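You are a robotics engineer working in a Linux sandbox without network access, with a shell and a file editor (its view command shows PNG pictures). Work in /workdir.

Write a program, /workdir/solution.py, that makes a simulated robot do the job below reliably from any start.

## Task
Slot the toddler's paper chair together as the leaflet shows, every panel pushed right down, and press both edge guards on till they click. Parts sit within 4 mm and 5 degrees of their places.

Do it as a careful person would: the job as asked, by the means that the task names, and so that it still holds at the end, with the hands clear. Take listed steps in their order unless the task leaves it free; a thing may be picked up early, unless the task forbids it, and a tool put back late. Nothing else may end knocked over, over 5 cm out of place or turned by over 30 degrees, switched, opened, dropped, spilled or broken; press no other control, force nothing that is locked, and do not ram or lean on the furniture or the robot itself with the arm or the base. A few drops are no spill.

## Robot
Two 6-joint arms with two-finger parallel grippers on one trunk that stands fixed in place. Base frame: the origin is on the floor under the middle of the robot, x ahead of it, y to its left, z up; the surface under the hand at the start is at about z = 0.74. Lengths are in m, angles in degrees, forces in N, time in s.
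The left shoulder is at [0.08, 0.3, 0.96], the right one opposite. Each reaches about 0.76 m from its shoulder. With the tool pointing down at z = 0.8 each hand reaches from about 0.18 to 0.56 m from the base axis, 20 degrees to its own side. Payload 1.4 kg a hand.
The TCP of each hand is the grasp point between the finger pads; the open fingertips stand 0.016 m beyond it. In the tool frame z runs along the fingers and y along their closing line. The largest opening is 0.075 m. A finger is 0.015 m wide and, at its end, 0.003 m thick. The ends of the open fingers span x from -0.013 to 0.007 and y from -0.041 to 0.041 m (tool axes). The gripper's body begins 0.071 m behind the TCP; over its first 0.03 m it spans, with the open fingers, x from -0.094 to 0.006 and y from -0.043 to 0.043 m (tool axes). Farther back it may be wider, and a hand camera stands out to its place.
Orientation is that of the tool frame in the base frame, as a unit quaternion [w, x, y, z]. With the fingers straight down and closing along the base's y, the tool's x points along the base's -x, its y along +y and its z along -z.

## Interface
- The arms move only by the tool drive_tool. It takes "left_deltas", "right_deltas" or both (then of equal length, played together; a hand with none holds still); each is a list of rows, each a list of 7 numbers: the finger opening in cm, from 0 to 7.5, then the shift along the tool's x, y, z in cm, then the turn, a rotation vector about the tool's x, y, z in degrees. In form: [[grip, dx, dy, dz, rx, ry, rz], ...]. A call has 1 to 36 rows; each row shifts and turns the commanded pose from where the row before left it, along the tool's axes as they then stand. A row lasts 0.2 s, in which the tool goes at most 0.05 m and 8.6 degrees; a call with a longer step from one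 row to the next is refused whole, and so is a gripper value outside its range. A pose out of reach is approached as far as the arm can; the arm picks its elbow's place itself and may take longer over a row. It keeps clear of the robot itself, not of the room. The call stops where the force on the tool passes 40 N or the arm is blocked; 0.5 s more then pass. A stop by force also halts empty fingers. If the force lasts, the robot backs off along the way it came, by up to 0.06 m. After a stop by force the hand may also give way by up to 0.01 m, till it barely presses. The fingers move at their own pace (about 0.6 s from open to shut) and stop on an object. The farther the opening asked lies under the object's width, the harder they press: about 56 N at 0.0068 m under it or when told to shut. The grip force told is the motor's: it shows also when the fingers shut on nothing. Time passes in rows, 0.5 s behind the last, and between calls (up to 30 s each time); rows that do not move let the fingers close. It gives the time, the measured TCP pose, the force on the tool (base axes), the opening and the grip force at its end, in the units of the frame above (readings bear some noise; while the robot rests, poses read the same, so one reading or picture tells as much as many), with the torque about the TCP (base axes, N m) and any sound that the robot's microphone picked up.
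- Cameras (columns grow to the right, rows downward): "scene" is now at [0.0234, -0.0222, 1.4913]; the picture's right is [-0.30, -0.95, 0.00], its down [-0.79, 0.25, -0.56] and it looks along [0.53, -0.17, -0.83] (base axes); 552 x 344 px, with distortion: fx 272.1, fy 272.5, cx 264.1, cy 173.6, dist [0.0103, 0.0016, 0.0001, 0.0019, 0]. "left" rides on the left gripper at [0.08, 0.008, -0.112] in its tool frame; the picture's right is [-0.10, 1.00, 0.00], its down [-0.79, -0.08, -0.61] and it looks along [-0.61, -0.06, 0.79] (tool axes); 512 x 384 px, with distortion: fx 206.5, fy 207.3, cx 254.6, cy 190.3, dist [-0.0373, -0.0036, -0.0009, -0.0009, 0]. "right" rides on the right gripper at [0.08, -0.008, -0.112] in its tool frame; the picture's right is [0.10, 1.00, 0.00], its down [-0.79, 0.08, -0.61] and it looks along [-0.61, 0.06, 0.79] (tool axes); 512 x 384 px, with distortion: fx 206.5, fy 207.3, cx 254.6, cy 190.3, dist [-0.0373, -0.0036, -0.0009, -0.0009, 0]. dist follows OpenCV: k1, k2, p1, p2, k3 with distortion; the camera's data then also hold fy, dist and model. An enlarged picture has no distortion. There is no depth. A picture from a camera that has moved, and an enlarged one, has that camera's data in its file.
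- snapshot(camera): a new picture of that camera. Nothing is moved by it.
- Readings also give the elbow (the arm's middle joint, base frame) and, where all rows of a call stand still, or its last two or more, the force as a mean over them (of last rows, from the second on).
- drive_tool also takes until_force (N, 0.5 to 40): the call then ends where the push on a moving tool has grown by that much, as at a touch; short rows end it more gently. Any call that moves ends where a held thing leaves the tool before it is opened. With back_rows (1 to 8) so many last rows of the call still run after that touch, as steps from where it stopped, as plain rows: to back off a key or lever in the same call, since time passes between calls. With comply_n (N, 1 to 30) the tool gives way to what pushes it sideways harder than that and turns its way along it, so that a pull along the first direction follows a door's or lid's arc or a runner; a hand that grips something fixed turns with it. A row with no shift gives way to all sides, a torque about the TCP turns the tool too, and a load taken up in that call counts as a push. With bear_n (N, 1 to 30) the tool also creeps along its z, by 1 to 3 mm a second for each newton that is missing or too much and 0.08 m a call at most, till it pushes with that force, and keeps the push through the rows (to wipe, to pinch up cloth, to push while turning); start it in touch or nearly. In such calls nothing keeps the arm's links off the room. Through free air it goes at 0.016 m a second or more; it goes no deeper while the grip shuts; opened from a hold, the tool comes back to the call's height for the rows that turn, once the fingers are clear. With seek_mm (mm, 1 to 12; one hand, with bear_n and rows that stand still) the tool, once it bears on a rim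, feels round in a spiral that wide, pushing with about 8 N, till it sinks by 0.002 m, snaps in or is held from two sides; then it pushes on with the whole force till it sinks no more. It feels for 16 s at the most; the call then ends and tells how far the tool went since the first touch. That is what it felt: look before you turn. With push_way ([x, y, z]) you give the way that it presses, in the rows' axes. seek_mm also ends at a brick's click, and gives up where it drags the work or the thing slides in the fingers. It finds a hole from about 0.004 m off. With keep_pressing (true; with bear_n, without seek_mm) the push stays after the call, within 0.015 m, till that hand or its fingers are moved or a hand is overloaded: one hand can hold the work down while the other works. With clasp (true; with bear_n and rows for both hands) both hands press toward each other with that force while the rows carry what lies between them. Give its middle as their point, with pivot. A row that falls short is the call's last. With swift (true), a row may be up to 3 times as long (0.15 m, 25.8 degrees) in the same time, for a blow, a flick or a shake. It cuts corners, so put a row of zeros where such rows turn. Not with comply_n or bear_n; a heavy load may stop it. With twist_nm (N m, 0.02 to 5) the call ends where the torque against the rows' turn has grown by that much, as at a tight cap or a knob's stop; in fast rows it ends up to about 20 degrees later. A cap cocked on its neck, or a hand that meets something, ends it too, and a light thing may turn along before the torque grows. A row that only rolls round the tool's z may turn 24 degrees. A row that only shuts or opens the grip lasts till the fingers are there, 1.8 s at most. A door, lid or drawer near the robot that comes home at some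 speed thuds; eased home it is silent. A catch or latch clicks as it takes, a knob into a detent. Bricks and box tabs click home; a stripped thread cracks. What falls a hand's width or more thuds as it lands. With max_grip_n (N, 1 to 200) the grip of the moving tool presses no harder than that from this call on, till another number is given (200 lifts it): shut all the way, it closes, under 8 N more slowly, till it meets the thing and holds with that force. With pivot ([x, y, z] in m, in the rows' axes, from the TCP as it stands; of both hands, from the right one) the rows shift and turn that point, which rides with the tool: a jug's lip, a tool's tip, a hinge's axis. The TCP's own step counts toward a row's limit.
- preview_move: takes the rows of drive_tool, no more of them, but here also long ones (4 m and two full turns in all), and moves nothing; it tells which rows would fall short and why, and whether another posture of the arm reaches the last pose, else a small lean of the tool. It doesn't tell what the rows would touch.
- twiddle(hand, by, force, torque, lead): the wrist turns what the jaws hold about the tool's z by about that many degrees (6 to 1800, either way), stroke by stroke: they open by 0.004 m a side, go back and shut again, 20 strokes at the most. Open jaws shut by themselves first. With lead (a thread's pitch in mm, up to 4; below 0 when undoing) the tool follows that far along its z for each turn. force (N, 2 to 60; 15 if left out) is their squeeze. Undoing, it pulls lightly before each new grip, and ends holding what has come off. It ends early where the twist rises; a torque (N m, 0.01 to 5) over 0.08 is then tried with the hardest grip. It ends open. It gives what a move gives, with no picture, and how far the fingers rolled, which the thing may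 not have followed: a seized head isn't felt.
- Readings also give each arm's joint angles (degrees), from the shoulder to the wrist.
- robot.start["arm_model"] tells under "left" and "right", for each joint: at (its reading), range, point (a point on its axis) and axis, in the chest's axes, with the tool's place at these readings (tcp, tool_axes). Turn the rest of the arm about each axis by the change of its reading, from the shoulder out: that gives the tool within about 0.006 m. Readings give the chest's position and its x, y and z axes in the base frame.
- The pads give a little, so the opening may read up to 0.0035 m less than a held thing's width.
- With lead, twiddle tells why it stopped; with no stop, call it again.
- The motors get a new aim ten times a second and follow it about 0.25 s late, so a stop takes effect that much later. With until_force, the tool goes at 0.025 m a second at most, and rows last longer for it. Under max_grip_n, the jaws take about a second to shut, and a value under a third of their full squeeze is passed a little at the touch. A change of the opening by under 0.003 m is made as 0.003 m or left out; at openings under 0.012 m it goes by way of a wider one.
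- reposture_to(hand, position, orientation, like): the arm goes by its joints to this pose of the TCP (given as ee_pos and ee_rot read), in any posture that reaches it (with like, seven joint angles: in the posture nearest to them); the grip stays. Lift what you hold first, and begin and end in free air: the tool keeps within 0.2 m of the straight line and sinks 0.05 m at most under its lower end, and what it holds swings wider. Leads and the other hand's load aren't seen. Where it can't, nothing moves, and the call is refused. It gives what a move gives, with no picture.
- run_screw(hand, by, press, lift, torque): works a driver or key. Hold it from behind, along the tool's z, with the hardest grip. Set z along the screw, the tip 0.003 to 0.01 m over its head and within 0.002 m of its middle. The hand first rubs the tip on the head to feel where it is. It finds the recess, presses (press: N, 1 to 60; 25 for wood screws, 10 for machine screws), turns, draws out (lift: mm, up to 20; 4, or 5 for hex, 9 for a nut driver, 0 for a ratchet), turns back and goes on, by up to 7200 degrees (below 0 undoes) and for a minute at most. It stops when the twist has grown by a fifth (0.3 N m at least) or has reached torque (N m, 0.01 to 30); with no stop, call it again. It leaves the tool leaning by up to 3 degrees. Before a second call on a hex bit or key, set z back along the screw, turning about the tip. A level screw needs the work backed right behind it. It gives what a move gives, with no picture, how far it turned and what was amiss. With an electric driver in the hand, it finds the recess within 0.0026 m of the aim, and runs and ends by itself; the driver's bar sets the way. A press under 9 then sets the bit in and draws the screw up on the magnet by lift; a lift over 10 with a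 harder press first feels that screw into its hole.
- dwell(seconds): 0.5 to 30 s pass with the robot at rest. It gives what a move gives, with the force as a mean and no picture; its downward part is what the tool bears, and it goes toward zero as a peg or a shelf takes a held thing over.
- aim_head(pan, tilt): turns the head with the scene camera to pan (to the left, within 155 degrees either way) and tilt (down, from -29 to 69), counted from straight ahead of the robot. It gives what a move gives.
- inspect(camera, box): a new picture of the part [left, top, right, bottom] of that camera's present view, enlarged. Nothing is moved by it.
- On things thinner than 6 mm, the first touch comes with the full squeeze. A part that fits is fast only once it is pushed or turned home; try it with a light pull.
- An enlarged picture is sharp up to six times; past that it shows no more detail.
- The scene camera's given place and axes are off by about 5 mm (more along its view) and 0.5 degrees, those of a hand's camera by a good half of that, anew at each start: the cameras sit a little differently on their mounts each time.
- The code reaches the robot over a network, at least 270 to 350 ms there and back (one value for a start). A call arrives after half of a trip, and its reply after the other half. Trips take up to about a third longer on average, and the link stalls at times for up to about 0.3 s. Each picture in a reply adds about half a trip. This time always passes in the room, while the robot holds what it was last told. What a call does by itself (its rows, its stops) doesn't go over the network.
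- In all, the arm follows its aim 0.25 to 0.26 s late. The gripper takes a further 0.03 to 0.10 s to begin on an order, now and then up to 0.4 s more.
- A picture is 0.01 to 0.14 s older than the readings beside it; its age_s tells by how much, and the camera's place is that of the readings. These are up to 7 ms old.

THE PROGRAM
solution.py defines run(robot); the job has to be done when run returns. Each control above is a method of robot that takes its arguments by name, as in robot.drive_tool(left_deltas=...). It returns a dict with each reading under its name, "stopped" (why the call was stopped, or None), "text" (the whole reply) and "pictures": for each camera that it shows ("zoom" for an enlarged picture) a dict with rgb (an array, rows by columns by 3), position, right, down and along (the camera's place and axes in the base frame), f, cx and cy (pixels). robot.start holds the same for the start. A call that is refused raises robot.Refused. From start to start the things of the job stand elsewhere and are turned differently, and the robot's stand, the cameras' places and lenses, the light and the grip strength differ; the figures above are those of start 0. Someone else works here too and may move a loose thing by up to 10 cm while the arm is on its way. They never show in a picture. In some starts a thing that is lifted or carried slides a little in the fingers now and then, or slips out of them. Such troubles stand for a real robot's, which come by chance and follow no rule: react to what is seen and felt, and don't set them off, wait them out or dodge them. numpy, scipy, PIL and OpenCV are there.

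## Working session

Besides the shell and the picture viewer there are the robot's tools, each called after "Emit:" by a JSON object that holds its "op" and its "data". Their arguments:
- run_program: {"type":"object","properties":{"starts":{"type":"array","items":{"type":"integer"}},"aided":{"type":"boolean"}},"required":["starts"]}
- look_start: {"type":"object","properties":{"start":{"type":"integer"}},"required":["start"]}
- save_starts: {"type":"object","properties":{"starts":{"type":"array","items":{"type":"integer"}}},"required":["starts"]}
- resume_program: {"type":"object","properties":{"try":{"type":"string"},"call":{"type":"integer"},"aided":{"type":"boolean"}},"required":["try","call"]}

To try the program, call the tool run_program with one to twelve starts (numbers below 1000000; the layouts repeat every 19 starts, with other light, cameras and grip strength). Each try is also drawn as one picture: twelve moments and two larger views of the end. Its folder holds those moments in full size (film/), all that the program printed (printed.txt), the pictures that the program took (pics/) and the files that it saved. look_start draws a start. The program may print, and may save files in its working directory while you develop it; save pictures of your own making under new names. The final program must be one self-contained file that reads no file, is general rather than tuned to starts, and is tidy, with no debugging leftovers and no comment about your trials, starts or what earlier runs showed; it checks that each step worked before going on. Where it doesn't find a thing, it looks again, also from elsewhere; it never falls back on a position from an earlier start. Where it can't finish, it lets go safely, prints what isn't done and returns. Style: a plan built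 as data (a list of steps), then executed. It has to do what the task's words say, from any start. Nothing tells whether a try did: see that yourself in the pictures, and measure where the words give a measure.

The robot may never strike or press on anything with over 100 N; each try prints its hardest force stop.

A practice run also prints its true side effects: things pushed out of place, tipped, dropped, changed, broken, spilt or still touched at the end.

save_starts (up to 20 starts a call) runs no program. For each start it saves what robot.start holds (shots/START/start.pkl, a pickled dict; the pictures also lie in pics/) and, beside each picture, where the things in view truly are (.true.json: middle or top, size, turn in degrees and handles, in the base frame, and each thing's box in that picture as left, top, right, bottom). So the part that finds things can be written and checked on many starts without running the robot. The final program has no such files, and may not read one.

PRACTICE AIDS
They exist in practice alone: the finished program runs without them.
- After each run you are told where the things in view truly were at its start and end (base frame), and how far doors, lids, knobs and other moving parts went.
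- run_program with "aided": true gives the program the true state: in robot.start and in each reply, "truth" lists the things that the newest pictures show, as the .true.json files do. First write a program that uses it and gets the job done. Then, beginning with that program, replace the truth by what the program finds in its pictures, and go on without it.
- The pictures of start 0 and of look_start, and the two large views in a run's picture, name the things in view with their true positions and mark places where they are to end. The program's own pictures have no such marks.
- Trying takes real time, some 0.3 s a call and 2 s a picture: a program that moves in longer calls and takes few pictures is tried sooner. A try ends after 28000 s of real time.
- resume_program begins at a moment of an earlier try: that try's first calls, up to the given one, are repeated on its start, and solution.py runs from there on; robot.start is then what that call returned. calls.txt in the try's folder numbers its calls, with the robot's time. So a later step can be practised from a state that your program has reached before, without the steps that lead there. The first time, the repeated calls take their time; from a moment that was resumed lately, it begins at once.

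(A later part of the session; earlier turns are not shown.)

```bash
cd /workdir/dev; cat src/75_slats.py src/80_guards.py
```

```text
# ---------------------------------------------------------------- back slats

SLAT_WIDTH = 0.052
SLAT_NOTCH = 0.016
SLAT_RELEASE = 0.014
HELD_SLAT_SPREAD = spread(4, [1, 1, 1])
SEATED_SLAT_SPREAD = spread([2.5, 0.5, 7], [0.7, 1.8, 0.15])


def backed(T, distance):
    return T @ shift(-Z * distance)


def slat_stroke(place):
    """How far above its place a slat is clear of its slots."""
    step_top = max(box[1, 2] for box in FRAME.boxes if abs(box[1, 0] - place[0, 3] + 4 * MM) < MM)
    return step_top + SLAT_WIDTH / 2 - place[2, 3]


def plan_edge_grip(cell, slat, place):
    """The right hand's grip across the slat's long edges, from the front: its ease and the tool's pose on the slat."""
    options = list(itertools.product(range(-30, 31, 15), range(-30, 31, 10), (10, 20)))
    grips = np.array([pose(Z * swing * DEG, X * spot * MM) @ pose(-X * (90 + pitch) * DEG) @ pose(Z * np.pi, -Z * 0.006 * (1 - pitch / 20))
                      for spot, swing, pitch in options])
    costs = np.array([abs(spot) / 15 + abs(swing) / 8 + pitch / 4 for spot, swing, pitch in options])
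    poses, obstacles = cell.frame.T @ place @ grips, cell.fixtures(slat)
    ease = cell.right.ease((raised(poses, SLAT_RELEASE), SLAT_WIDTH + 0.006, obstacles),
                           (backed(raised(poses, SLAT_RELEASE), 0.03), SLAT_WIDTH + 0.006, obstacles),
                           (raised(poses, slat_stroke(place) + 0.025), SLAT_WIDTH, obstacles))
    k = (ease - 0.5 * costs).argmax()
    return ease[k], grips[k]


def plan_hand_over(cell, slat, second):
    """The left hand's grip on a slat, and a pose in the air at which the right hand can take it with its own grip."""
    obstacles, (grips, costs) = cell.fixtures(slat), top_grips(SLAT)
    taking = cell.left.ease((slat.T @ grips, KINDS[SLAT].opening, obstacles), (raised(slat.T @ grips, 0.1), 0.006, []))
    if cell.left.load:
        grips, costs, taking = inverse(cell.left.hold)[None], np.zeros(1), np.full(1, 12.0)
    balls, taker = hand_balls(KINDS[SLAT].opening), [Body("hand", shape, backed(second, gap))
                                                    for shape in (hand_shape(0.075), CAMERA_BOOM) for gap in (0, 0.06)]
    taking = np.minimum(taking, clearance(carried(grips, balls), balls[:, 3], taker) / MM - 25)
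    usable = taking > min(8, taking.max() - 2)
    grips, costs = grips[usable], costs[usable]
    places = np.array([pose(Z * yaw * DEG, [x, y, z]) for x, y, z, yaw in itertools.product(
        np.arange(0.3, 0.55, 0.04), np.arange(-0.12, 0.2, 0.06), (1.0, 1.06, 1.12), range(-90, 1, 15))])
    receiving = np.minimum(clearance(carried(places, SLAT.balls), SLAT.balls[:, 3], obstacles) / MM - 20, cell.right.ease(
        (places @ second, 0.075, obstacles), (backed(places @ second, 0.06), 0.075, obstacles)))
    places, receiving = places[receiving > 5], receiving[receiving > 5]
    giving = np.minimum(*(cell.left.offsets.reading(raised(places[:, None] @ grips, up).reshape(-1, 4, 4))[1] for up in (0, 0.04)))
    merit = np.minimum(giving.reshape(len(places), -1), receiving[:, None]) - 0.5 * costs
    merit -= 15 * np.linalg.norm(places[:, :3, 3] - apply(cell.frame.T, [-0.06, 0, 0.28]), axis=1)[:, None]
    for p, g in zip(*np.unravel_index(np.argsort(-merit.ravel())[:400], merit.shape)):
        T = (places[p] @ grips[g])[None]
        giver = cell.left.bodies(cell.left.offsets.reading(T)[0][0])
        q = cell.right.offsets.reading(places[p] @ second)[0]
        if cell.right.room(q, giver, hand_balls(0.075))[0] > 0.025 and cell.left.ease((T, 0.026, obstacles))[0] > 8:
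            return grips[g], places[p]
    raise Trouble(f"no place is found for handing the {slat.name} over")


def hand_over(cell, slat, second):
    """Takes a slat out of the stand by its faces and passes it to the right hand."""
    left, right = cell.hands
    cell.make_way(left)
    get_bearings(cell, left, cell.stand)
    first, meeting = plan_hand_over(cell, slat, second)
    if not left.load:
        take_from_above(cell, left, slat, first)
    left.travel(meeting @ inverse(left.hold))
    cell.observe(left, slat.corners())
    right.travel(backed(slat.T @ second, 0.06), 0.075)
    close_in(right, lambda: backed(slat.T @ second, 0.04), lambda: look(cell, right, slat.corners(), [(slat, spread(2, 0.8))]), 5 * MM)
    if right.straight(slat.T @ second, until_force=12):
        right.straight(backed(right.where(), 0.04))
        raise Trouble(f"the right hand met something on its way to the {slat.name}")
    right.settle(slat.T @ second)
    hold = inverse(right.where()) @ slat.T
    if abs(right.grip(0, max_grip_n=30) - SLAT_WIDTH + MM) > 3 * MM:
        right.grip(0.075)
        right.straight(backed(right.where(), 0.04))
        raise Trouble(f"the right hand did not close on the {slat.name}")
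    let_go(left, None, 0.02)
    right.take(slat, shift(-Y * hold[1, 3]) @ hold)
    left.straight(raised(left.where(), 0.045))


def slot_mouth(place):
    """The middle of the upper end of a slat's left slot."""
    return np.array([place[0, 3], SIDE_Y * MM, place[2, 3] + slat_stroke(place) - SLAT_WIDTH / 2])


def watch_slat(cell, slat, place, sigma):
    """Measures a slat from beyond its left end. Returns the share of its edges that agree."""
    mouth = apply(cell.frame.T, slot_mouth(place))
    return cell.measure(cell.left, slat, sigma, around(cell, slat), np.vstack([slat.corners(), cube_round(mouth)]))


def find_seated_slat(cell, _, slat, place):
    if cell.left.watching is None:
        cell.make_way(cell.left)
    post_watcher(cell, cell.left, slot_mouth(place))
    return watch_slat(cell, slat, place, SEATED_SLAT_SPREAD)


def lower_slat(cell, slat, place):
    """Lowers a slat by its edges while the left hand watches; once the slots guide it, it only rests on the lower finger."""
    hand, stroke = cell.right, slat_stroke(place)

    def above(height):
        return raised(cell.frame.T @ place @ inverse(hand.hold), height)

    def look_anew():
        if watch_slat(cell, slat, place, HELD_SLAT_SPREAD) < 0.55:
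            raise Unclear(f"the {slat.name} is not seen over its slots")

    post_watcher(cell, cell.left, slot_mouth(place), hand.bodies_at(above(stroke + 0.04), above(0)))
    guided = max(stroke - SLAT_NOTCH - 0.016, SLAT_RELEASE)
    lower_in(cell, hand, place, [(stroke, ALONG), (stroke - SLAT_NOTCH, ACROSS)], guided, look_anew)
    let_go(hand, cell.frame, 0.004)
    slat.T = cell.frame.T @ place
    if guided > SLAT_RELEASE:
        hand.straight(above(SLAT_RELEASE), 0.05, onward=True)
    print("   loose", (twist(slat.T, hand.where() @ hand.hold) * [1e3, 1e3, 1e3, 57, 57, 57]).round(1))
    hand.opening += 0.003
    hand.straight(shift(-0.016 * unit(hand.where()[:3, 2] * [1, 1, 0])) @ above(SLAT_RELEASE), 0.03, onward=True)
    hand.straight(backed(hand.where(), 0.035), 0.05, onward=True)


def slot_slat(cell, name, place):
    """Brings a back slat to its slots by way of both hands."""
    if not cell.placed(name, place):
        slat = cell.waiting(name)[0]
        if not cell.right.load:
            ease, grip = plan_edge_grip(cell, slat, place)
            print("   edge grip", round(ease, 1), grip[:3, 3].round(3), grip[:3, 2].round(2))
            if ease < 0:
                raise Trouble(f"the place of the {name} cannot be reached")
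            hand_over(cell, slat, grip)
        lower_slat(cell, slat, place)
    see_home(cell, cell.left, cell.placed(name, place), place, find_seated_slat)


# ---------------------------------------------------------------- edge guards

SEAT_TOP = 160.0
RESTS = [pose(X * roll * DEG, Z * height * MM) for roll, height in ((0, 8.5), (90, 6.5), (-90, 6.5), (180, 8.5))]
LYING_SPREAD = spread(2.5, 3)
SIDEWAYS_SPREAD = spread([3, 0.3, 3], [0.3, 1.5, 0.3])
GUARD_DEPTH = 0.012
CLICK_FORCES = (15, 24, 32, 40, 48)
FINGER_OUTLINE = np.array([(x, 0, z) for z, front, back, _ in FINGER[:4] for x in (front, back)]) * MM


def floor_under(cell, view, pixel):
    """The height of seat, stand or table, whichever a small thing at this pixel lies on."""
    for body, height, half in ((cell.frame, SEAT_TOP, (0.135, 0.15)), (cell.stand, PLATE, STAND.hull[1, :2])):
        floor = TABLE_TOP + height * MM
        local = apply(inverse(body.T), view.on_level(pixel, floor + 0.008)[0])
        seated = body is cell.stand or any(part.shape is CHANNEL for part in cell.group(body))
        if seated and (abs(local[:2]) < half).all():
            return floor
    return TABLE_TOP


def green_spots(cell, view):
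    """The pixels of each green patch that no known thing accounts for, largest first."""
    mask = (view.colour_map("green") > 0.4).astype(np.uint8)
    for body in cell.things:
        if body.colour == "green":
            outline = cv2.convexHull(view.project(body.corners()).astype(np.int32))
            cv2.fillConvexPoly(mask, outline, 0)
            cv2.polylines(mask, [outline], True, 0, 5)
    count, labels = cv2.connectedComponents(cv2.morphologyEx(mask, cv2.MORPH_OPEN, np.ones((2, 2), np.uint8)))
    spots = [np.argwhere(labels == k)[:, ::-1] for k in range(1, count)]
    return sorted((s for s in spots if 60 < len(s) * (850 / view.f) ** 2 < 2500), key=len, reverse=True)


def guard_faces(T, eye, rays):
    """For each ray, a number for the face of a guard that it meets; 0 for none."""
    start, rays = apply(inverse(T), eye), (rays @ T[:3, :3])[:, None] + 1e-9
    ends = (GUARD.boxes[:, 0] - start) / rays, (GUARD.boxes[:, 1] - start) / rays
    entries = np.minimum(*ends)
    depths = np.where(entries.max(2) < np.maximum(*ends).min(2), entries.max(2), 9)
    index, box = np.arange(len(rays)), depths.argmin(1)
    axis = entries[index, box].argmax(1)
    inner = abs(start[axis] + depths[index, box] * rays[index, 0, axis]) < GUARD.hull[1, axis] - MM
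    return (depths[index, box] < 9) * (1 + axis + 3 * inner)


def seam_lead(view, T):
    """For a guard on its side: how much plainer a seam shows next to its closed edge, where it belongs, than opposite."""
    across = np.outer((1, -1), np.arange(3.25, 6.1, 0.25))[..., None, None] * Z
    points = apply(T, (across + np.linspace(-14, 14, 29)[:, None] * X + Y * 6.3 * T[2, 1]) * MM)
    tones = cv2.remap(view.tones[..., 1], view.project(points).reshape(-1, 29, 2).astype(np.float32), None, cv2.INTER_LINEAR)
    tones = tones.mean(1).reshape(2, -1)
    closed, opened = abs(2 * tones[:, 3:-3] - tones[:, 6:] - tones[:, :-6]).max(1)
    return (closed - opened) * abs(T[2, 1])


def fit_guard(cell, view, spot):
    """The pose of a guard, on any of its faces at about a spot, that best explains the picture; and how well, up to 1."""
    outline = view.project(apply(spot, np.array(list(itertools.product((-25, 25), (-14, 14), (0, 19)))) * MM))
    pixels = np.argwhere(cv2.fillConvexPoly(np.zeros(view.size[::-1]), cv2.convexHull(outline.astype(np.int32)), 1))[:, ::-1]
    pixels, eye = pixels[::len(pixels) // 4000 + 1], view.T[:3, 3]
    others = [body for body in cell.things + view.covers if body.on or body.shape is not GUARD]
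    pixels = pixels[~hidden(view.on_level(pixels, spot[2, 3] + 0.017), eye, others)]
    red, tone, _ = view.tones[pixels[:, 1], pixels[:, 0]].T
    green, rays = np.clip((tone - red - 0.2) / 0.15, 0, 1), view.rays(pixels)

    def merit(T):
        faces = guard_faces(T, eye, rays)
        means = np.bincount(faces, green * tone, 7) / (np.bincount(faces, green, 7) + 1e-6)
        means[4:] = means[4:].clip(None, means[1:4].max() - 0.4)
        alike = np.exp(-((tone - means[faces]) / 0.3) ** 2)
        return (green * (faces > 0) * alike).sum() / (np.maximum(green, faces > 0).sum() + 1e-6)

    fits = []
    for rest, swing in itertools.product(RESTS, (-15, 15)):
        T = spot @ pose(Z * swing * DEG)
        best = merit(T @ rest)
        for size in (3, 3, 3, 1.5, 1.5, 1.5, 0.7, 0.7, 0.3):
            for step in np.vstack([np.diag(spread(size, 3 * size))[[0, 1, 5]] * sign for sign in (1, -1)]):
                value = merit(moved(T, step) @ rest)
                if value > best:
                    best, T = value, moved(T, step)
        fits.append((best + 4 * np.clip(seam_lead(view, T @ rest), -0.03, 0), T @ rest))
    print("   fits", np.round([max(a[0], b[0]) for a, b in zip(fits[::2], fits[1::2])], 2))
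    return max(fits, key=lambda fit: fit[0])


def spot_of(cell, view, patch):
    """The place and direction of a small long patch, on what it lies on."""
    floor = floor_under(cell, view, patch.mean(0))
    points = view.on_level(patch, floor + 0.01)[:, :2]
    along = np.linalg.eigh(np.cov(points.T))[1][:, 1]
    return pose(Z * np.arctan2(along[1], along[0]), [*points.mean(0), floor])


def find_guards(cell):
    """Finds the guards that lie loose, first at the stand's front, then farther round."""
    cell.things = [b for b in cell.things if b.on or b.shape is not GUARD]
    for body, x, half in ((cell.stand, -0.1, 0.13), (cell.frame, 0, 0.25), (cell.stand, 0, 0.28)):
        square = apply(body.T, list(itertools.product((x - half, x + half), (-half, half), [0])))
        view = cell.head_view(square)
        for patch in green_spots(cell, view)[:4]:
            close = cell.head_view(view.on_level(patch, TABLE_TOP))
            for spot in [spot_of(cell, close, patch) for patch in green_spots(cell, close)[:2]]:
                merit, T = fit_guard(cell, close, spot)
                print("   guard", round(merit, 2), T[:3, 3].round(3), round(heading(T) / DEG), T[2, :3].round(1))
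                if merit > 0.72:
                    cell.things.append(Body("guard", GUARD, T, "green"))
            if sum(b.shape is GUARD for b in cell.things) >= 2:
                return cell.waiting("guard")
    return cell.waiting("guard")


def guard_grips():
    """Tool poses on a guard by its sides or ends, the openings that they need, and what each costs."""
    options = list(itertools.product((0, 180, 90, -90), range(-90, 91, 10)))
    grips = np.array([backed(top_grip([0, 0, 0], tilt * DEG, spin * DEG), 0.011) for spin, tilt in options])
    return grips, np.array([0.013 if spin in (0, 180) else 0.036 for spin, _ in options])


def clear_of(floor, poses, gap=1.5 * MM):
    """Tool poses raised where the fingers would come closer to a floor than gap."""
    poses = np.array(poses).reshape(-1, 4, 4)
    poses[:, 2, 3] += (floor + gap - carried(poses, FINGER_OUTLINE)[..., 2].min(1)).clip(0, 0.008)
    return poses


def bottom_of(T):
    return apply(T, GUARD.corners)[:, 2].min()


def plan_guard_move(cell, guard, place):
    """The next move on the easiest way of a guard to its post: hand, grip, width, and where to set it down.

    It may have to be stood on the seat and taken anew, to turn it over or to reach the post.
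    """
    grips, widths = guard_grips()
    spots = [(x, y) for x in (-115, -60) for y in (-90, -30, 30, 90)]
    rests = [guard.T, *(cell.frame.T @ place @ way for way in (np.eye(4), HALF_TURN))]
    rests += [cell.frame.T @ in_chair(x, y, SEAT_TOP, yaw) @ rest
              for (x, y), yaw, rest in itertools.product(spots, range(0, 360, 20), RESTS[:3]) if x < -100 or yaw % 60 == 0]
    poses = np.array([clear_of(bottom_of(T), T @ grips) for T in rests])
    obstacles, costs = cell.fixtures(guard), np.full((2, len(rests), len(grips)), np.inf)
    for (h, hand), width in itertools.product(enumerate(cell.hands), set(widths)):
        some = poses[:, widths == width].reshape(-1, 4, 4)
        ease = hand.ease((raised(some, 0.035), width + 0.024, []), (some, width + 0.024, obstacles)).reshape(len(rests), -1)
        costs[h][:, widths == width] = np.where(ease > 2, 6 / ease.clip(2, 9) + (width > 0.02) * 0.2, np.inf)
    for h, post, g in zip(*np.nonzero(np.isfinite(costs[:, 1:3]))):
        hand = cell.hands[h]
        q = hand.offsets.reading(poses[1 + post, g])[0][0]
        costs[h, 1 + post, g] += 25 * np.linalg.norm(twist(*hand.arm.forward([q, hand.leaning(q, -10 * Z)])[0])[:3])
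    to_go = np.full(len(rests), np.inf)
    to_go[1:3] = 0
    for _ in range(3):
        onward = costs + to_go[:, None]
        whole = costs + onward.min(1, keepdims=True) + 1
        to_go[3:] = whole.min((0, 2))[3:]
    h, g = np.unravel_index(whole[:, 0].argmin(), (2, len(grips)))
    if guard.on:
        h, g = cell.hands.index(guard.on), np.einsum("nij,ji->n", grips[:, :3, :3], guard.on.hold[:3, :3]).argmax()
    rest = 1 + onward[h, 1:, g].argmin()
    if not np.isfinite(onward[h, rest, g] if guard.on else whole[h, 0, g]):
        raise Trouble("no way is found to bring a guard to its post")
    return cell.hands[h], grips[g], widths[g], inverse(cell.frame.T) @ rests[rest]


def look_at_guard(cell, hand, guard):
    middle = guard.T[:3, 3]
    look(cell, hand, cube_round(middle, 0.08), [] if hand.load else [(guard, LYING_SPREAD)], cube_round(middle))


def take_guard(cell, hand, guard, grip, width):
    def at_guard(height=0.0):
        return raised(clear_of(bottom_of(guard.T), raised(guard.T @ grip, -0.002))[0], height)

    hand.travel(at_guard(0.04), width + 0.024)
    close_in(hand, lambda: at_guard(0.028), lambda: look_at_guard(cell, hand, guard), 4 * MM)
    hand.straight(at_guard(), until_force=12)
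    hand.settle(at_guard())
    hold = inverse(hand.where()) @ guard.T
    if abs(hand.grip(0, max_grip_n=200) - width + MM) > 3 * MM:
        hand.grip(width + 0.024)
        hand.straight(raised(hand.where(), 0.04))
        raise Trouble("the fingers did not close on the guard")
    hand.take(guard, centred(hold, width))
    hand.straight(raised(hand.where(), 0.04))


def set_guard_down(cell, hand, guard, rest):
    def at_rest(height=0.0):
        return raised(clear_of(bottom_of(cell.frame.T @ rest), cell.frame.T @ rest @ inverse(hand.hold))[0], height)

    hand.travel(at_rest(0.035))
    with contextlib.suppress(Unclear):
        close_in(hand, lambda: at_rest(0.02), lambda: look_at_guard(cell, hand, guard), 6 * MM)
    hand.straight(at_rest(-0.002), until_force=8)
    let_go(hand, None, 0.02)
    hand.straight(raised(hand.where(), 0.035))


def watch_guard(cell, watcher, guard):
    middle = guard.T[:3, 3]
    if cell.measure(watcher, guard, SIDEWAYS_SPREAD, cube_round(middle, 0.08), cube_round(middle, 0.04)) < 0.45:
        raise Unclear("the guard is not seen over its post")


def click_guard_on(cell, hand, guard, place):
    """Sets the held guard on its post while the other hand watches, and pushes ever harder till it clicks."""
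    watcher = cell.other(hand)

    def above(height):
        return raised(cell.frame.T @ place @ inverse(hand.hold), height)

    def look_anew():
        look_at_guard(cell, hand, guard)
        watch_guard(cell, watcher, guard)

    def tell(*what):
        print("   press", *what, (twist(cell.frame.T @ place, guard.T) * [1e3, 1e3, 1e3, 57, 57, 57]).round(1), hand.tells("contact_force"), cell.heard)

    cell.heard = ""
    post_watcher(cell, watcher, place[:3, 3], hand.bodies_at(above(0.06), above(0)))
    lower_in(cell, hand, place, [(GUARD_DEPTH, ACROSS)], 0.001, look_anew, 1.5 * MM)
    for _ in range(3):
        watch_guard(cell, watcher, guard)
        tell("on")
        if abs(twist(cell.frame.T @ place, guard.T)[0]) < 1.8 * MM:
            break
        for height in (0.006, 0.005, 0):
            hand.straight(above(height), onward=True)
    way = cell.frame.T[:3, :3] @ [-0.05, -0.07 * np.sign(place[1, 3]), -1]
    for force in CLICK_FORCES:
        hand.push(force * way)
        tell(force)
        if "snap" in cell.heard or "click" in cell.heard:
            let_go(hand, cell.frame, 0.02)
            guard.T = cell.frame.T @ place
            return hand.withdraw(Z * 0.035)
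    raise Trouble("the guard does not click")


def put_guard_on(cell, _, place):
    """Brings a guard to a post, by way of the seat where need be, and presses it on."""
    for _ in range(6):
        if cell.placed("guard", place):
            return
        guard = cell.left.load or cell.right.load
        if not guard:
            for hand in cell.hands:
                hand.park()
            guard = min(find_guards(cell), key=lambda guard: np.linalg.norm((guard.T - cell.frame.T @ place)[1:3, 3]))
        hand, grip, width, rest = plan_guard_move(cell, guard, place)
        print("   move", hand.side, width, grip[:3, 2].round(2), rest[:3, 3].round(3), round(heading(rest) / DEG), rest[2, :3].round())
        if not hand.load:
            take_guard(cell, hand, guard, grip, width)
        if rest[2, 3] > 0.3:
            click_guard_on(cell, hand, guard, rest)
        else:
            set_guard_down(cell, hand, guard, rest)
    raise Trouble("the guard does not get to its post")
```

```bash
cd /workdir/dev; cat src/85_frame.py src/90_run.py; cat devwrap.py dv.py build.py t3.py t15.py t20.py t21.py
```

```text
# ---------------------------------------------------------------- pulling the frame within reach

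FOOTPRINT = np.array([(x, y, 5) for x in np.linspace(-148, 148, 16) for y in (-SIDE_Y - 3, SIDE_Y + 3)]) * MM


def step_ease(cell, step):
    """How easily a step can be done with the frame where it is now."""
    if step.do is put_guard_on:
        grips, widths = guard_grips()
        poses = cell.frame.T @ step.place @ grips[widths < 0.02]
        return max(hand.ease((raised(poses, 0.03), 0.03, []), (poses, 0.03, cell.fixtures())).max() for hand in cell.hands)
    parts = cell.waiting(step.part)
    if step.do is slot_slat:
        return plan_edge_grip(cell, parts[0], step.place)[0]
    things = cell.things
    part = sorted(parts, key=lambda part: part.T[1, 3])[-1 if step.place[0, 3] < -0.1 else 0]
    cell.things = [b for b in things if b is part or not b.on]
    ease = plan_top_grip(cell, part, step.place)[0]
    cell.things = things
    return ease


def best_frame_pose(cell, steps):
    """The nearest pose, with a free way to it, at which the frame is well within reach for all steps; None if it is now."""
    home, steps = cell.frame.T, list(steps)
    neighbours = [b for b in cell.fixtures(cell.frame) if b is not TABLE]

    def gap(poses):
        points = carried(poses, np.vstack([FOOTPRINT, FOOTPRINT + Z * 0.035]))
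        return clearance(points, np.zeros(points.shape[1]), neighbours)

    moves = np.array(list(itertools.product(range(0, -140, -15), range(-45, 46, 15), [0], [0], [0], range(-28, 29, 4))))
    costs = np.hypot(moves[:, 0], moves[:, 1]) / 40 + abs(moves[:, 5]) / 12
    moves = moves * spread(1, 1)
    ways = np.min([gap(np.array([moved(home, move * share) for move in moves])) for share in (0.3, 0.65, 1)], axis=0)
    free = ways >= min(0.014, gap(home[None])[0] - 2 * MM)
    best = -np.inf, None
    for cost, move in sorted(zip(costs[free], moves[free]), key=lambda option: option[0]):
        cell.frame.T, merit = moved(home, move), 10 - cost
        for step in steps[:]:
            if merit <= best[0]:
                break
            ease = step_ease(cell, step) - cost + 3 * (not cost)
            if ease < merit:
                merit = ease
                steps.sort(key=lambda other: other is not step)
        if merit > best[0]:
            best = merit, cell.frame.T if cost else None
    cell.frame.T = home
    print("   frame", round(best[0], 1), best[1] is not None and (twist(home, best[1]) * [1e3, 1e3, 1e3, 57, 57, 57]).round())
    return best[1]


def drag_frame(cell, goal):
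    """Takes the frame by the top edge of a side and slides it over the table."""
    options = list(itertools.product(KINDS[FRAME].spots, range(-20, 61, 10), (0, 180)))
    choices = []
    for hand in cell.hands:
        grips = np.array([top_grip(np.array([x, hand.arm.sign * SIDE_Y, SEAT - 8]) * MM, tilt * DEG, spin * DEG)
                          for x, tilt, spin in options])
        others = cell.fixtures(cell.frame)
        ease = hand.ease((raised(cell.frame.T @ grips, 0.075), 0.026, []), (cell.frame.T @ grips, 0.026, cell.fixtures()),
                         (goal @ grips, 0.026, others))
        choices += [(e - abs(tilt - 20) / 20 + x / 50, hand, grip) for e, grip, (x, tilt, _) in zip(ease, grips, options)]
    _, hand, grip = max(choices, key=lambda choice: choice[0])
    cell.make_way(hand)
    get_bearings(cell, hand, cell.frame)
    start = cell.frame.T
    grasp_from_above(cell, hand, cell.frame, grip)
    hand.straight(goal @ inverse(start) @ hand.offsets.true(hand.aim())[0][0], until_force=20)
    hand.grip(KINDS[FRAME].opening)
    cell.frame.T = goal
    hand.straight(raised(hand.where(), 0.05))
    hand.park()
    cell.survey()


def bring_frame_near(cell, *_):
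    """Looks the table over, and draws the frame nearer if some place in it is out of reach."""
    if not cell.beyond:
        cell.survey()
    for _ in range(3):
        goal = best_frame_pose(cell, [step for step in PLAN if step.place is not None])
        if goal is None:
            return
        drag_frame(cell, goal)
        print("   dragged", (twist(goal, cell.frame.T) * [1e3, 1e3, 1e3, 57, 57, 57]).round())


# ---------------------------------------------------------------- the plan

def check_chair(cell, *_):
    """With the hands clear, looks whether every part that shows is still in its place."""
    for hand in cell.hands:
        hand.park()
    cell.survey()
    for step in PLAN[1:-1]:
        part = cell.placed(step.part, step.place)
        if part.shape in (BAR, RIB):
            continue
        view, before = cell.head_view(part.corners()), part.T
        share = match(Freedom([part], part.T, spread([1, 1, 2], 0.6)), [view], [part], cell.things, (0.3, 1), 0.8)
        print("   checked", step.part, round(share, 2), (twist(before, part.T) * [1e3, 1e3, 1e3, 57, 57, 57]).round(1))
        if share < 0.45:
            raise Unclear(f"the {step.part} is not seen in its place")


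Step = collections.namedtuple("Step", "part do place")
TRIES = 4
PLAN = [
    Step("frame", bring_frame_near, None),
    Step("rear bar", slot_in, in_chair(BAR_X[1], 0, 109, 90)),
    Step("front bar", slot_in, in_chair(BAR_X[0], 0, 109, 90)),
    Step("right rib", slot_in, in_chair(-33.5, RIB_Y[0], 119)),
    Step("middle rib", slot_in, in_chair(-33.5, RIB_Y[1], 119)),
    Step("left rib", slot_in, in_chair(-33.5, RIB_Y[2], 119)),
    *(Step("channel", slot_in, in_chair(x, 0, 133.5, 90)) for x in CHANNEL_X),
    *(Step(f"{colour} slat", slot_slat, in_chair(x, 0, foot + 10, -90))
      for colour, x, foot in zip(("green", "yellow", "red"), SLAT_X, SLAT_FOOT)),
    *(Step("guard", put_guard_on, in_chair(131.5, y, 340.5)) for y in (-SIDE_Y, SIDE_Y)),
    Step("whole chair", check_chair, None),
]


def step_back(cell):
    """Takes the hands out of the way: upward, but backward from astride a slat."""
    for hand in cell.hands:
        if not hand.parked() and hand.watching is None:
            T = hand.where()
            way = -T[:3, 2] if abs(T[2, 1]) > 0.7 and not hand.load else Z
            ways = [way * d for d in (0.02, 0.04, 0.06) if hand.offsets.reading(shift(way * d) @ T)[1][0] > 1]
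            if ways:
                hand.withdraw(ways[-1], until_force=20)
    for hand in sorted(cell.hands, key=lambda hand: hand.watching is None):
        hand.park()


def set_aside(cell, hand):
    """Puts what a hand still holds down on a free part of the table."""
    part = hand.load
    places = np.array([pose(Z * yaw * DEG, [x, y, 0]) @ pose(rest[:3, :3]) for rest in (RESTS[0], part.T) for x, y, yaw in itertools.product(
        np.arange(0.26, 0.6, 0.04), np.arange(-0.6, 0.6, 0.04), range(0, 360, 30))])
    places[:, 2, 3] = TABLE_TOP + 0.015 - carried(places, part.shape.corners)[..., 2].min(1)
    obstacles, poses = cell.fixtures(part), places @ inverse(hand.hold)
    ease = np.minimum(hand.ease((poses, hand.width + 0.012, obstacles)),
                      clearance(carried(places, part.shape.balls), part.shape.balls[:, 3], obstacles) / MM)
    if ease.max() < 0:
        raise Trouble(f"no free place is found for the {part.name}")
    hand.travel(raised(poses[ease.argmax()], 0.02))
    hand.straight(raised(poses[ease.argmax()], -0.015), until_force=8)
    let_go(hand, None)


def carry_out(cell, step):
    """Does a step; after a trouble, steps back, finds everything anew and tries again."""
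    for attempt in range(TRIES):
        try:
            if attempt:
                step_back(cell)
                cell.survey()
            step.do(cell, step.part, step.place)
            return True
        except (Trouble, ValueError) as trouble:
            print(f"{step.part}: {trouble}")
    return False


def give_up(cell, steps):
    for hand in cell.hands:
        with contextlib.suppress(Trouble, ValueError):
            step_back(cell)
            if hand.load:
                set_aside(cell, hand)
                step_back(cell)
    print("Not done:", ", ".join(step.part for step in steps))


def run(robot):
    cell = Cell(robot)
    cell.open_view()
    for index, step in enumerate(PLAN):
        if not carry_out(cell, step):
            return give_up(cell, PLAN[index:])
    print("The chair is slotted together and both guards have clicked on.")

# ================================================================ DEV ONLY
import pickle as _pk, time as _tm, base64 as _b64, traceback as _tb, sys as _sys, types as _ty, io as _io
_SH = dict(FRAME=FRAME, BAR=BAR, RIB=RIB, SLAT=SLAT, CHANNEL=CHANNEL, GUARD=GUARD, STAND=STAND, CAMERA_BOOM=CAMERA_BOOM)
_CL = {k: v for k, v in list(globals().items()) if isinstance(v, type) and v.__module__ == Body.__module__}
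class _P(_pk.Pickler):
    def persistent_id(s, o):
        if isinstance(o, Shape):
            for k, v in _SH.items():
                if o is v: return 'S' + k
        if isinstance(o, type) and _CL.get(o.__name__) is o: return 'C' + o.__name__
        if isinstance(o, _Rob): return 'R'
    def reducer_override(s, o):
        if type(o) is View:
            d = {k: v for k, v in o.__dict__.items() if k not in ('maps', 'tones', 'rgb')}
            return _blank, (), dict(d, png=cv2.imencode('.png', o.rgb)[1].tobytes())
        return NotImplemented
def _blank(): return View.__new__(View)
def _set(s, d):
    s.__dict__.update(d); s.rgb = cv2.imdecode(np.frombuffer(s.__dict__.pop('png'), 'u1'), 1); s.maps = {}
    s.tones = cv2.GaussianBlur(np.log(s.rgb.astype(np.float32) + 12), (0, 0), 0.8)
View.__setstate__ = _set
_P.persistent_id0 = _P.persistent_id
_P.persistent_id = lambda s, o: 'B' if o is _blank else _P.persistent_id0(s, o)
def _dumps(o):
    f = _io.BytesIO(); _P(f, 4).dump(o); return f.getvalue()
def _loads(b, rob=None):
    u = _pk.Unpickler(_io.BytesIO(b))
    u.persistent_load = lambda k: _blank if k == 'B' else rob if k == 'R' else _SH[k[1:]] if k[0] == 'S' else _CL[k[1:]]
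    return u.load()
class _Rob:
    def __init__(s, robot):
        s.robot, s.start, s.Refused, s.n, s.truth, s.log = robot, robot.start, robot.Refused, 0, robot.start.get('truth'), open('log.pkl', 'ab')
        s.notes = open('notes.txt', 'a')
    def __getattr__(s, name):
        def f(**k):
            s.n += 1
            r = getattr(s.robot, name)(**k)
            if r.get('pictures') and r.get('truth'): s.truth = r['truth']
            c = _DEV.get('cell')
            _pk.dump((s.n, name, k, {a: b for a, b in r.items() if a != 'pictures'}, c and [h.command for h in c.hands]), s.log); s.log.flush()
            if r.get('stopped') or any(w in r.get('text', '').lower() for w in ('sound', 'click', 'thud', 'leant', 'out of reach', 'slid', 'left the', 'heard')) or 'now the measured' in r.get('text', ''):
                _note('call', s.n, name, [l[:200] for l in r['text'].split('\n') if not l.startswith(('left', 'right', 'chest', 'head', 'clock'))])
            return r
        return f
_DEV = {}
_print0 = print
def print(*a, **k):
    if 'rob' not in _DEV: return _print0(*a, **k)
    _note(*a)
    if not str(a[0] if a else '').startswith('   '): _print0(*a, **k)
def _note(*a):
    r = _DEV['rob']; r.notes.write(' '.join(map(str, a)) + '\n'); r.notes.flush()
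def _tw(v): return ' '.join('%.1f' % x for x in v * [1e3, 1e3, 1e3, 57.3, 57.3, 57.3])
_observe0 = Cell.observe
def _observe(s, hand, *a, **k):
    T0, H0, F0 = hand.where(), hand.hold, s.frame.T
    taken = []
    for m in ('hand_view', 'head_view'):
        def g(*a, m=m, **k):
            v = getattr(Cell, m)(s, *a, **k); taken.append(v)
            if m == 'head_view':
                keep = {x: s.__dict__.pop(x) for x in ('hand_view', 'head_view', 'wide')}; rd = s.reading; s.reading = _lite(rd)
                open('obs%03d.pkl' % s.robot.n, 'wb').write(_dumps((s, hand, taken, obs_args)))
                s.__dict__.update(keep); s.reading = rd
            return v
        setattr(s, m, g)
    obs_args = (a, k)
    try:
        return _observe0(s, hand, *a, **k)
    finally:
        del s.hand_view, s.head_view
        st = [b for b in s.things if b.on is not hand]
        ag = lambda v, b: '%.2f/%d' % agreement(v, b, s.things)
        fo = [hand.load] if hand.load else [a[3]] if len(a) > 3 else [p for p, _ in (a[1] if len(a) > 1 else k.get('loose', ()))]
        _note('obs', s.robot.n, hand.side[0], 'hand', _tw(twist(T0, hand.where())), '| hold', _tw(twist(inverse(H0), inverse(hand.hold))) if hand.load else '',
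              '| all', ag(taken[:-1], st), ag(taken[-1:], st), 'part', ag(taken[:-1], fo), ag(taken[-1:], fo), '| fr', _tw(twist(F0, s.frame.T))[:9])
Cell.observe = _observe
def _lite(r): return {k: v for k, v in r.items() if k != 'pictures'}
def _check(cell, tag):
    rd = cell.reading; cell.reading = _lite(rd)
    open('ck_%s.pkl' % tag, 'wb').write(_dumps(cell)); cell.reading = rd
    _note('== checkpoint', tag, 'call', cell.robot.n, 'clock', rd.get('clock'), _tm.strftime('%H:%M:%S'))
def _cell(robot):
    rob = _DEV['rob'] = _Rob(robot)
    if _CK:
        cs = [(_loads(_b64.b64decode(b), rob), n) for b, n in _CK]
        cell, rob.n = min(cs, key=lambda c: abs(c[0].reading['clock'] - robot.start['clock']) + 100 * sum(np.abs(np.subtract(c[0].reading[k], robot.start[k])).sum() for k in ('left_ee_pos', 'right_ee_pos')))
        cell.reading.update(robot.start)
    else:
        cell = Cell(rob)
    _DEV['cell'] = cell
    return cell
def _rel(cell):
    """truth of the parts in chair axes"""
    cell.head_view(); T = cell.robot.truth
    if not T: return
    f = [t for t in T if 'frame' in t['name']][0]; F = inverse(pose(Z * (f['yaw'] + 90) * DEG, [*f['centre'][:2], .74]))
    places = [s.place[:3, 3] * 1e3 for s in PLAN[1:-1]]; good = []; out = []
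    for t in T:
        if not any(k in t['name'] for k in ('bar', 'rib', 'chan', 'slat', 'guard')) or 'yaw' not in t: continue
        p = apply(F, t['centre']) * 1e3; d = min(np.linalg.norm(p - q) for q in places); a = (t['yaw'] - f['yaw'] + 45) % 90 - 45
        if d < 3.6 and abs(a) < 4 and t['tilt'] < 4: good.append(d)
        elif abs(p[1]) < 170 or t['tilt'] > 15: out.append('%s %s %d %d' % (t['name'][-6:], p.round().astype(int), a, t['tilt']))
    print('TRUE in place', len(good), 'worst %.1f' % max(good, default=0), '; off:', out)
def _layout(robot):
    f = [t for t in robot.start['truth'] if 'frame' in t['name']][0]['centre']
    L = [(.41,-.103),(.572,-.097),(.413,-.021),(.374,.083),(.441,-.021),(.481,.047),(.471,.028),(.448,-.05),(.421,.05),(.566,-.082),(.428,-.059),(.492,-.004),(.414,.015),(.48,.081),(.496,.012),(.475,-.088),(.493,.143),(.444,.027),(.431,.017)]
    return int(np.linalg.norm(np.array(L) - f[:2], axis=1).argmin())
_CK, _CKN = None, 0
import glob,pickle,sys,time,json,os
import numpy as np,cv2
np.set_printoptions(precision=3,suppress=True,linewidth=170)
for f in sorted(glob.glob('/workdir/dev/src/[1-9]*.py')): exec(compile(open(f).read(),f,'exec'))
from mont import mont
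def load(n): return pickle.load(open('/workdir/runs/'+n+'.pkl','rb'))
def camT(p): return pose(Rotation.from_matrix(np.array([p['right'],p['down'],p['along']]).T).as_matrix(),p['position'])
def draw(view,bodies,others=(),s=2,gain=1.3,reach=3):
    im=cv2.resize(np.clip(view.rgb[...,::-1]*gain,0,255).astype('u1'),None,fx=s,fy=s,interpolation=cv2.INTER_CUBIC)
    for b in bodies:
        i=seen_edges(view,b,[*bodies,*others])
        if not len(i): continue
        _,_,off,w=edge_offsets(view,b,i,reach)
        A=view.project(apply(b.T,(b.shape.middle-.6*b.shape.half)[i])); B=view.project(apply(b.T,(b.shape.middle+.6*b.shape.half)[i]))
        for a,c,o,k in zip(A,B,off,w):
            cv2.line(im,tuple((((a+.5)*s-.5)*16).astype(int).tolist()),tuple((((c+.5)*s-.5)*16).astype(int).tolist()),(0,255,0) if abs(o)<1.1 and k>.25 else (0,0,255),1,cv2.LINE_AA,4)
    return im
def tpose(t,dyaw=0,z=None):
    c=list(t['centre']); c[2]=c[2] if z is None else z
    return pose([0,0,(t['yaw']+dyaw)*DEG],c)

exec(compile(open('/workdir/dev/devwrap.py').read(),'devwrap','exec'))
Cell.observe=_observe0
loads=_loads; tw=_tw
def obs(run,n):
    """cell, hand, views, (args, kwargs) as they were before that fit"""
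    return _loads(open('/workdir/runs/%s/obs%03d.pkl'%(run,n),'rb').read())
def refit(run,n):
    cell,hand,views,(a,k)=obs(run,n); it=iter(views); cell.hand_view=cell.head_view=lambda *a,**k:next(it)
    T0=hand.where()
    try: cell.observe(hand,*a,**k)
    except Trouble as t: print(t)
    print(run,n,tw(twist(T0,hand.where())),[np.round(agreement([v],[b for b in cell.things if b.on is not hand],cell.things),2) for v in views])
    return cell,hand,views
def logs(run):
    f=open('/workdir/runs/%s/log.pkl'%run,'rb'); o=[]
    while True:
        try: o.append(pickle.load(f))
        except EOFError: return o
"""build.py [experiment.py] [runfolder:tag ...]: writes /workdir/solution.py; 'final' = no dev code"""
import sys,glob,base64,re
src=''.join(open(f).read() for f in sorted(glob.glob('/workdir/dev/src/[1-9]*.py')))
a=sys.argv[1:]
if a[0]!='final':
    src+=open('/workdir/dev/devwrap.py').read()
    cks=[]
    for x in a[1:]:
        r,t=x.split(':'); d='/workdir/runs/'+r; n=re.findall(r'== checkpoint %s call (\d+)'%t,open(d+'/notes.txt').read())[-1]
        cks.append((base64.b64encode(open(d+'/ck_%s.pkl'%t,'rb').read()),int(n))); print('resume',r,'at call',n)
    src+="_CK = %r\n"%cks
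    src+=open('/workdir/dev/'+a[0]).read()
open('/workdir/solution.py','w').write(src.rstrip()+'\n')
from dv import *
ims=[]
for a in sys.argv[2:]:
    r,n=a.split(':'); t0=time.process_time(); cell,hand,views=refit(r,int(n)); print(round(time.process_time()-t0,1))
    ims+=[draw(v,cell.things,s=float(sys.argv[1])) for v in views]
mont(ims,2 if float(sys.argv[1])>1.1 else 4)
from dv import *
def picview(run,n,cell):
    p=json.load(open('/workdir/runs/%s/pics/%03d_zoom.json'%(run,n))); p['rgb']=cv2.imread('/workdir/runs/%s/pics/%03d_zoom.png'%(run,n))[...,::-1].copy()
    return View(p,camera_pose(p)@cell.head_fix)
def crop(view,bodies,others,s=5,r=42):
    c=view.project(bodies[0].T[:3,3]).astype(int).clip(r,view.size-r); im=draw(view,bodies,others,s=s,gain=1.5)
    return im[(c[1]-r)*s:(c[1]+r)*s,(c[0]-r)*s:(c[0]+r)*s]
if __name__=='__main__':
  run=sys.argv[1]; cell=loads(open('/workdir/runs/%s/ck_%s.pkl'%(run,sys.argv[2]),'rb').read()); cell.things=[b for b in cell.things if b.shape is not GUARD]; ims=[]
  for b in cell.things: b.shape.skin=getattr(b.shape,'skin',.004)
  for n in map(int,sys.argv[3:]):
    view=picview(run,n,cell)
    for pixels in green_spots(cell,view):
        t=time.time(); m,g=fit_guard(cell,view,spot_of(cell,view,pixels)); g=Body("guard",GUARD,g,"green"); print(round(m,2),g.T[:3,3],round(heading(g.T)/DEG),g.T[2,:3].round(),agreement([view],[g],cell.things),time.time()-t); ims.append(crop(view,[g],cell.things))
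  mont(ims,4)
"""error of the believed place of the held part (chair axes) at the last look before each lowering"""
from dv import *
import re,io,contextlib
def truth_at(L,n):
    T={}
    for l in L:
        if n-3<=l[0]<=n and l[1] in('snapshot','inspect'):
            for t in l[3].get('truth') or []: T[(t['name'],tuple(t['centre']))]=t
    return list(T.values())
def error(cell,part,T):
    f=[t for t in T if 'frame' in t['name']]
    if not f: return None
    f=f[0]; key=part.name.split()[-1]; c=[t for t in T if key in t['name']]
    if not c: return None
    d=np.array(f['centre'])-apply(cell.frame.T,[0,0,.172]); t=min(c,key=lambda t:np.linalg.norm(t['centre']-d-part.T[:3,3]))
    return (part.T[:3,3]+d-t['centre'])@cell.frame.T[:3,:3]*1e3
def lasts(run):
    out=[];n=None
    for l in open('/workdir/runs/%s/notes.txt'%run):
        m=re.match(r'obs (\d+)',l)
        if m: n=int(m[1])
        if l.startswith(('   lowered','   press')) and n: out.append(n); n=None
    return out
if __name__=='__main__':
  for run in sys.argv[1:]:
    L=logs(run); s=run[4:]+':'
    for n in lasts(run):
        with contextlib.redirect_stdout(io.StringIO()): cell,hand,views=refit(run,n)
        if hand.load:
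            e=error(cell,hand.load,truth_at(L,n)); s+=' %s%d%s'%(hand.load.name[:1]+hand.load.name.split()[-1][:1],n,'?' if e is None else str(e.round().astype(int).tolist()).replace(' ',''))
    print(s)
from t20 import *
for run in sys.argv[1:]:
    L=logs(run); s=run[4:]+':'
    for n in lasts(run):
        with contextlib.redirect_stdout(io.StringIO()): cell,hand,views=refit(run,n)
        if hand.load and hand.load.shape is not GUARD:
            f=lambda e:'?' if e is None else str(e.round().astype(int).tolist()).replace(' ','')
            e=error(cell,hand.load,truth_at(L,n)); g=slide(views,hand.load,cell.things)
            s+=' %s%d%s'%(hand.load.name[:1]+hand.load.name.split()[-1][:1],n,f(e))
            if g: s+='->'+f(error(cell,hand.load,truth_at(L,n)))
    print(s)
```

```bash
cd /workdir/dev; cat x3.py; ls ../runs | tail -12; grep -n "" ../runs/016_start54/notes.txt | tail -50 | cut -c1-220
```

```text
def run(robot):
    cell=_cell(robot)
    try:
        if not _CK and not cell.beyond: cell.open_view()
        for k in range(getattr(cell,'next',0),len(PLAN)):
            print('   ####',k,PLAN[k].part)
            if not carry_out(cell,PLAN[k]):
                give_up(cell,PLAN[k:]); break
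            cell.next=k+1; _check(cell,str(k))
        else: print('done')
    except Exception: print(_tb.format_exc()[-500:])
    _rel(cell)
013_start32
013_start33
013_start35
014_start39
014_start41
014_start45
014_start52
015_start45
016_start54
016_start57
016_start62
016_start66
75:obs 167 l hand 0.6 1.4 -0.0 -0.0 0.0 -0.1 | hold  | all 0.76/480 0.85/503 part 0.58/121 0.92/143 | fr -0.2 0.0 
76:obs 173 l hand -0.3 -0.7 0.6 0.1 -0.0 0.1 | hold 0.9 4.4 0.4 -0.1 0.0 0.1 | all 0.84/396 0.81/254 part 0.66/73 0.87/141 | fr 0.7 -0.2 
77:obs 176 l hand 1.1 -1.8 -0.7 -0.1 -0.2 0.2 | hold -0.6 -1.2 1.9 -0.1 0.1 0.1 | all 0.71/1465 0.80/828 part 0.68/66 0.88/68 | fr 0.5 0.5 0
78:obs 181 l hand -0.1 0.2 -0.3 -0.0 -0.0 -0.1 | hold -0.3 0.8 -0.8 0.0 -0.0 -0.0 | all 0.69/1308 0.80/817 part 0.64/70 0.97/63 | fr -0.1 -0.0
79:   lowered 76 [ 0.6 -0.9 76.8 -0.2 -0.1 -0.2]
80:   lowered 56 [-0.6  0.5 57.7 -0.3 -0.1  0.2]
81:   lowered 41 [ 0.5  0.3 40.6  0.1 -0.1  0.1]
82:   lowered 21 [-0.3 -0.1 21.2  0.  -0.1  0.1]
83:   lowered -1 [ 0.  -0.2  0.8 -0.1 -0.2  0.1]
84:obs 190 l hand -0.5 0.5 -0.2 -0.1 0.0 -0.0 | hold  | all 0.66/1248 0.78/869 part 0.00/0 0.00/0 | fr 0.4 0.2 0
85:   seated 0.65 [-0.1  0.4  0.8  0.2  0.1 -0. ]
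86:== checkpoint 5 call 190 clock 301.8 13:32:13
87:   #### 6 channel
88:obs 194 r hand -0.8 -3.1 -5.0 1.8 -1.3 -1.4 | hold  | all 0.90/411 0.93/549 part 0.00/0 0.00/0 | fr -1.1 0.2 
89:   grip 12 -75 30 10
90:obs 197 r hand 2.2 0.3 -3.5 -0.1 -0.4 0.0 | hold  | all 0.84/622 0.79/657 part 0.89/118 0.94/31 | fr 0.9 -0.2 
91:obs 201 r hand 0.7 0.3 -0.5 -0.1 -0.0 -0.1 | hold  | all 0.86/448 0.78/624 part 0.84/112 0.88/25 | fr 0.0 0.0 0
92:channel: the fingers did not close on the channel
93:   grip 12 -60 40 9
94:obs 218 r hand -0.6 -0.2 -0.7 0.1 -0.1 0.2 | hold  | all 0.88/479 0.79/607 part 0.83/78 0.88/26 | fr -0.3 -0.1
95:obs 222 r hand 0.4 0.4 0.4 -0.1 0.0 -0.1 | hold  | all 0.93/352 0.82/630 part 1.00/64 0.92/24 | fr 0.1 0.0 0
96:obs 228 r hand -0.2 -0.7 -0.4 0.0 0.1 0.0 | hold 0.3 -3.0 -1.5 0.3 -0.3 -0.5 | all 0.81/476 0.78/540 part 0.94/66 1.00/19 | fr -0.1 0.1 
97:obs 231 r hand -2.2 1.1 2.6 0.7 0.5 -0.1 | hold -0.6 0.5 0.7 -0.2 -0.1 0.0 | all 0.76/713 0.79/653 part 0.96/68 0.76/127 | fr 0.4 -0.1 
98:obs 235 r hand -0.1 0.6 0.3 -0.1 0.1 -0.2 | hold -0.3 0.4 0.2 -0.1 0.0 0.1 | all 0.72/551 0.76/660 part 0.94/68 0.86/128 | fr 0.1 -0.1 
99:   lowered 53 [ 0.8 -0.2 55.3  0.  -0.1  0.2]
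100:   lowered 33 [ 0.2 -1.1 34.8 -0.2 -0.2 -0.4]
101:   lowered 28 [-0.4 -0.5 26.6  0.   0.  -0.1]
102:   lowered 15 [-0.1  0.7 17.9 -0.  -0.1  0.1]
103:obs 245 r hand 0.5 -0.8 0.1 0.1 0.0 0.0 | hold  | all 0.75/610 0.78/713 part 0.00/0 0.00/0 | fr -0.4 -0.3
104:   seated 0.95 [ 0.1  0.  -0.  -0.2  0.1 -0. ]
105:== checkpoint 6 call 245 clock 383.1 13:37:13
106:   #### 7 channel
107:   grip 12 0 30 0
108:obs 248 r hand 1.2 -1.4 0.9 -0.2 0.0 0.1 | hold  | all 0.95/220 0.85/493 part 1.00/51 0.90/135 | fr 0.1 0.3 -
109:obs 252 r hand -0.0 -0.7 0.6 0.0 -0.0 0.1 | hold  | all 0.97/208 0.83/431 part 1.00/54 0.90/120 | fr 0.0 -0.0 
110:channel: the fingers did not close on the channel
111:   grip 12 0 30 0
112:obs 271 r hand 1.0 0.6 -0.4 -0.1 -0.0 -0.0 | hold  | all 0.84/259 0.78/459 part 0.60/52 0.68/94 | fr -0.2 0.2 
113:obs 274 r hand 0.4 0.2 -0.1 -0.1 -0.0 -0.0 | hold  | all 0.88/225 0.78/432 part 0.61/54 0.71/87 | fr 0.0 0.0 -
114:channel: the fingers did not close on the channel
115:   grip 12 0 30 0
116:obs 293 r hand -0.1 -0.2 -0.1 0.1 -0.0 0.1 | hold  | all 0.88/228 0.79/455 part 0.58/52 0.72/93 | fr -0.3 0.2 
117:obs 296 r hand 0.4 0.6 0.3 -0.1 0.0 -0.1 | hold  | all 0.86/222 0.78/431 part 0.54/54 0.65/88 | fr 0.2 0.0 0
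118:channel: the fingers did not close on the channel
119:   grip 12 0 30 0
120:obs 312 r hand -0.2 -0.1 -0.2 0.1 -0.0 0.1 | hold  | all 0.89/228 0.79/448 part 0.60/52 0.70/94 | fr -0.2 0.2 
121:obs 316 r hand 0.1 -0.1 0.2 -0.0 0.0 -0.0 | hold  | all 0.89/219 0.79/429 part 0.59/54 0.74/87 | fr 0.1 0.0 0
122:channel: the fingers did not close on the channel
123:Not done: channel, channel, channel, green slat, yellow slat, red slat, guard, guard, whole chair
124:TRUE in place 6 worst 1.8 ; off: ['hannel [  75 -268   33] -8 90', ' guard [ 22 330  15] -19 90', ' guard [-27 294  15] 0 90']
```

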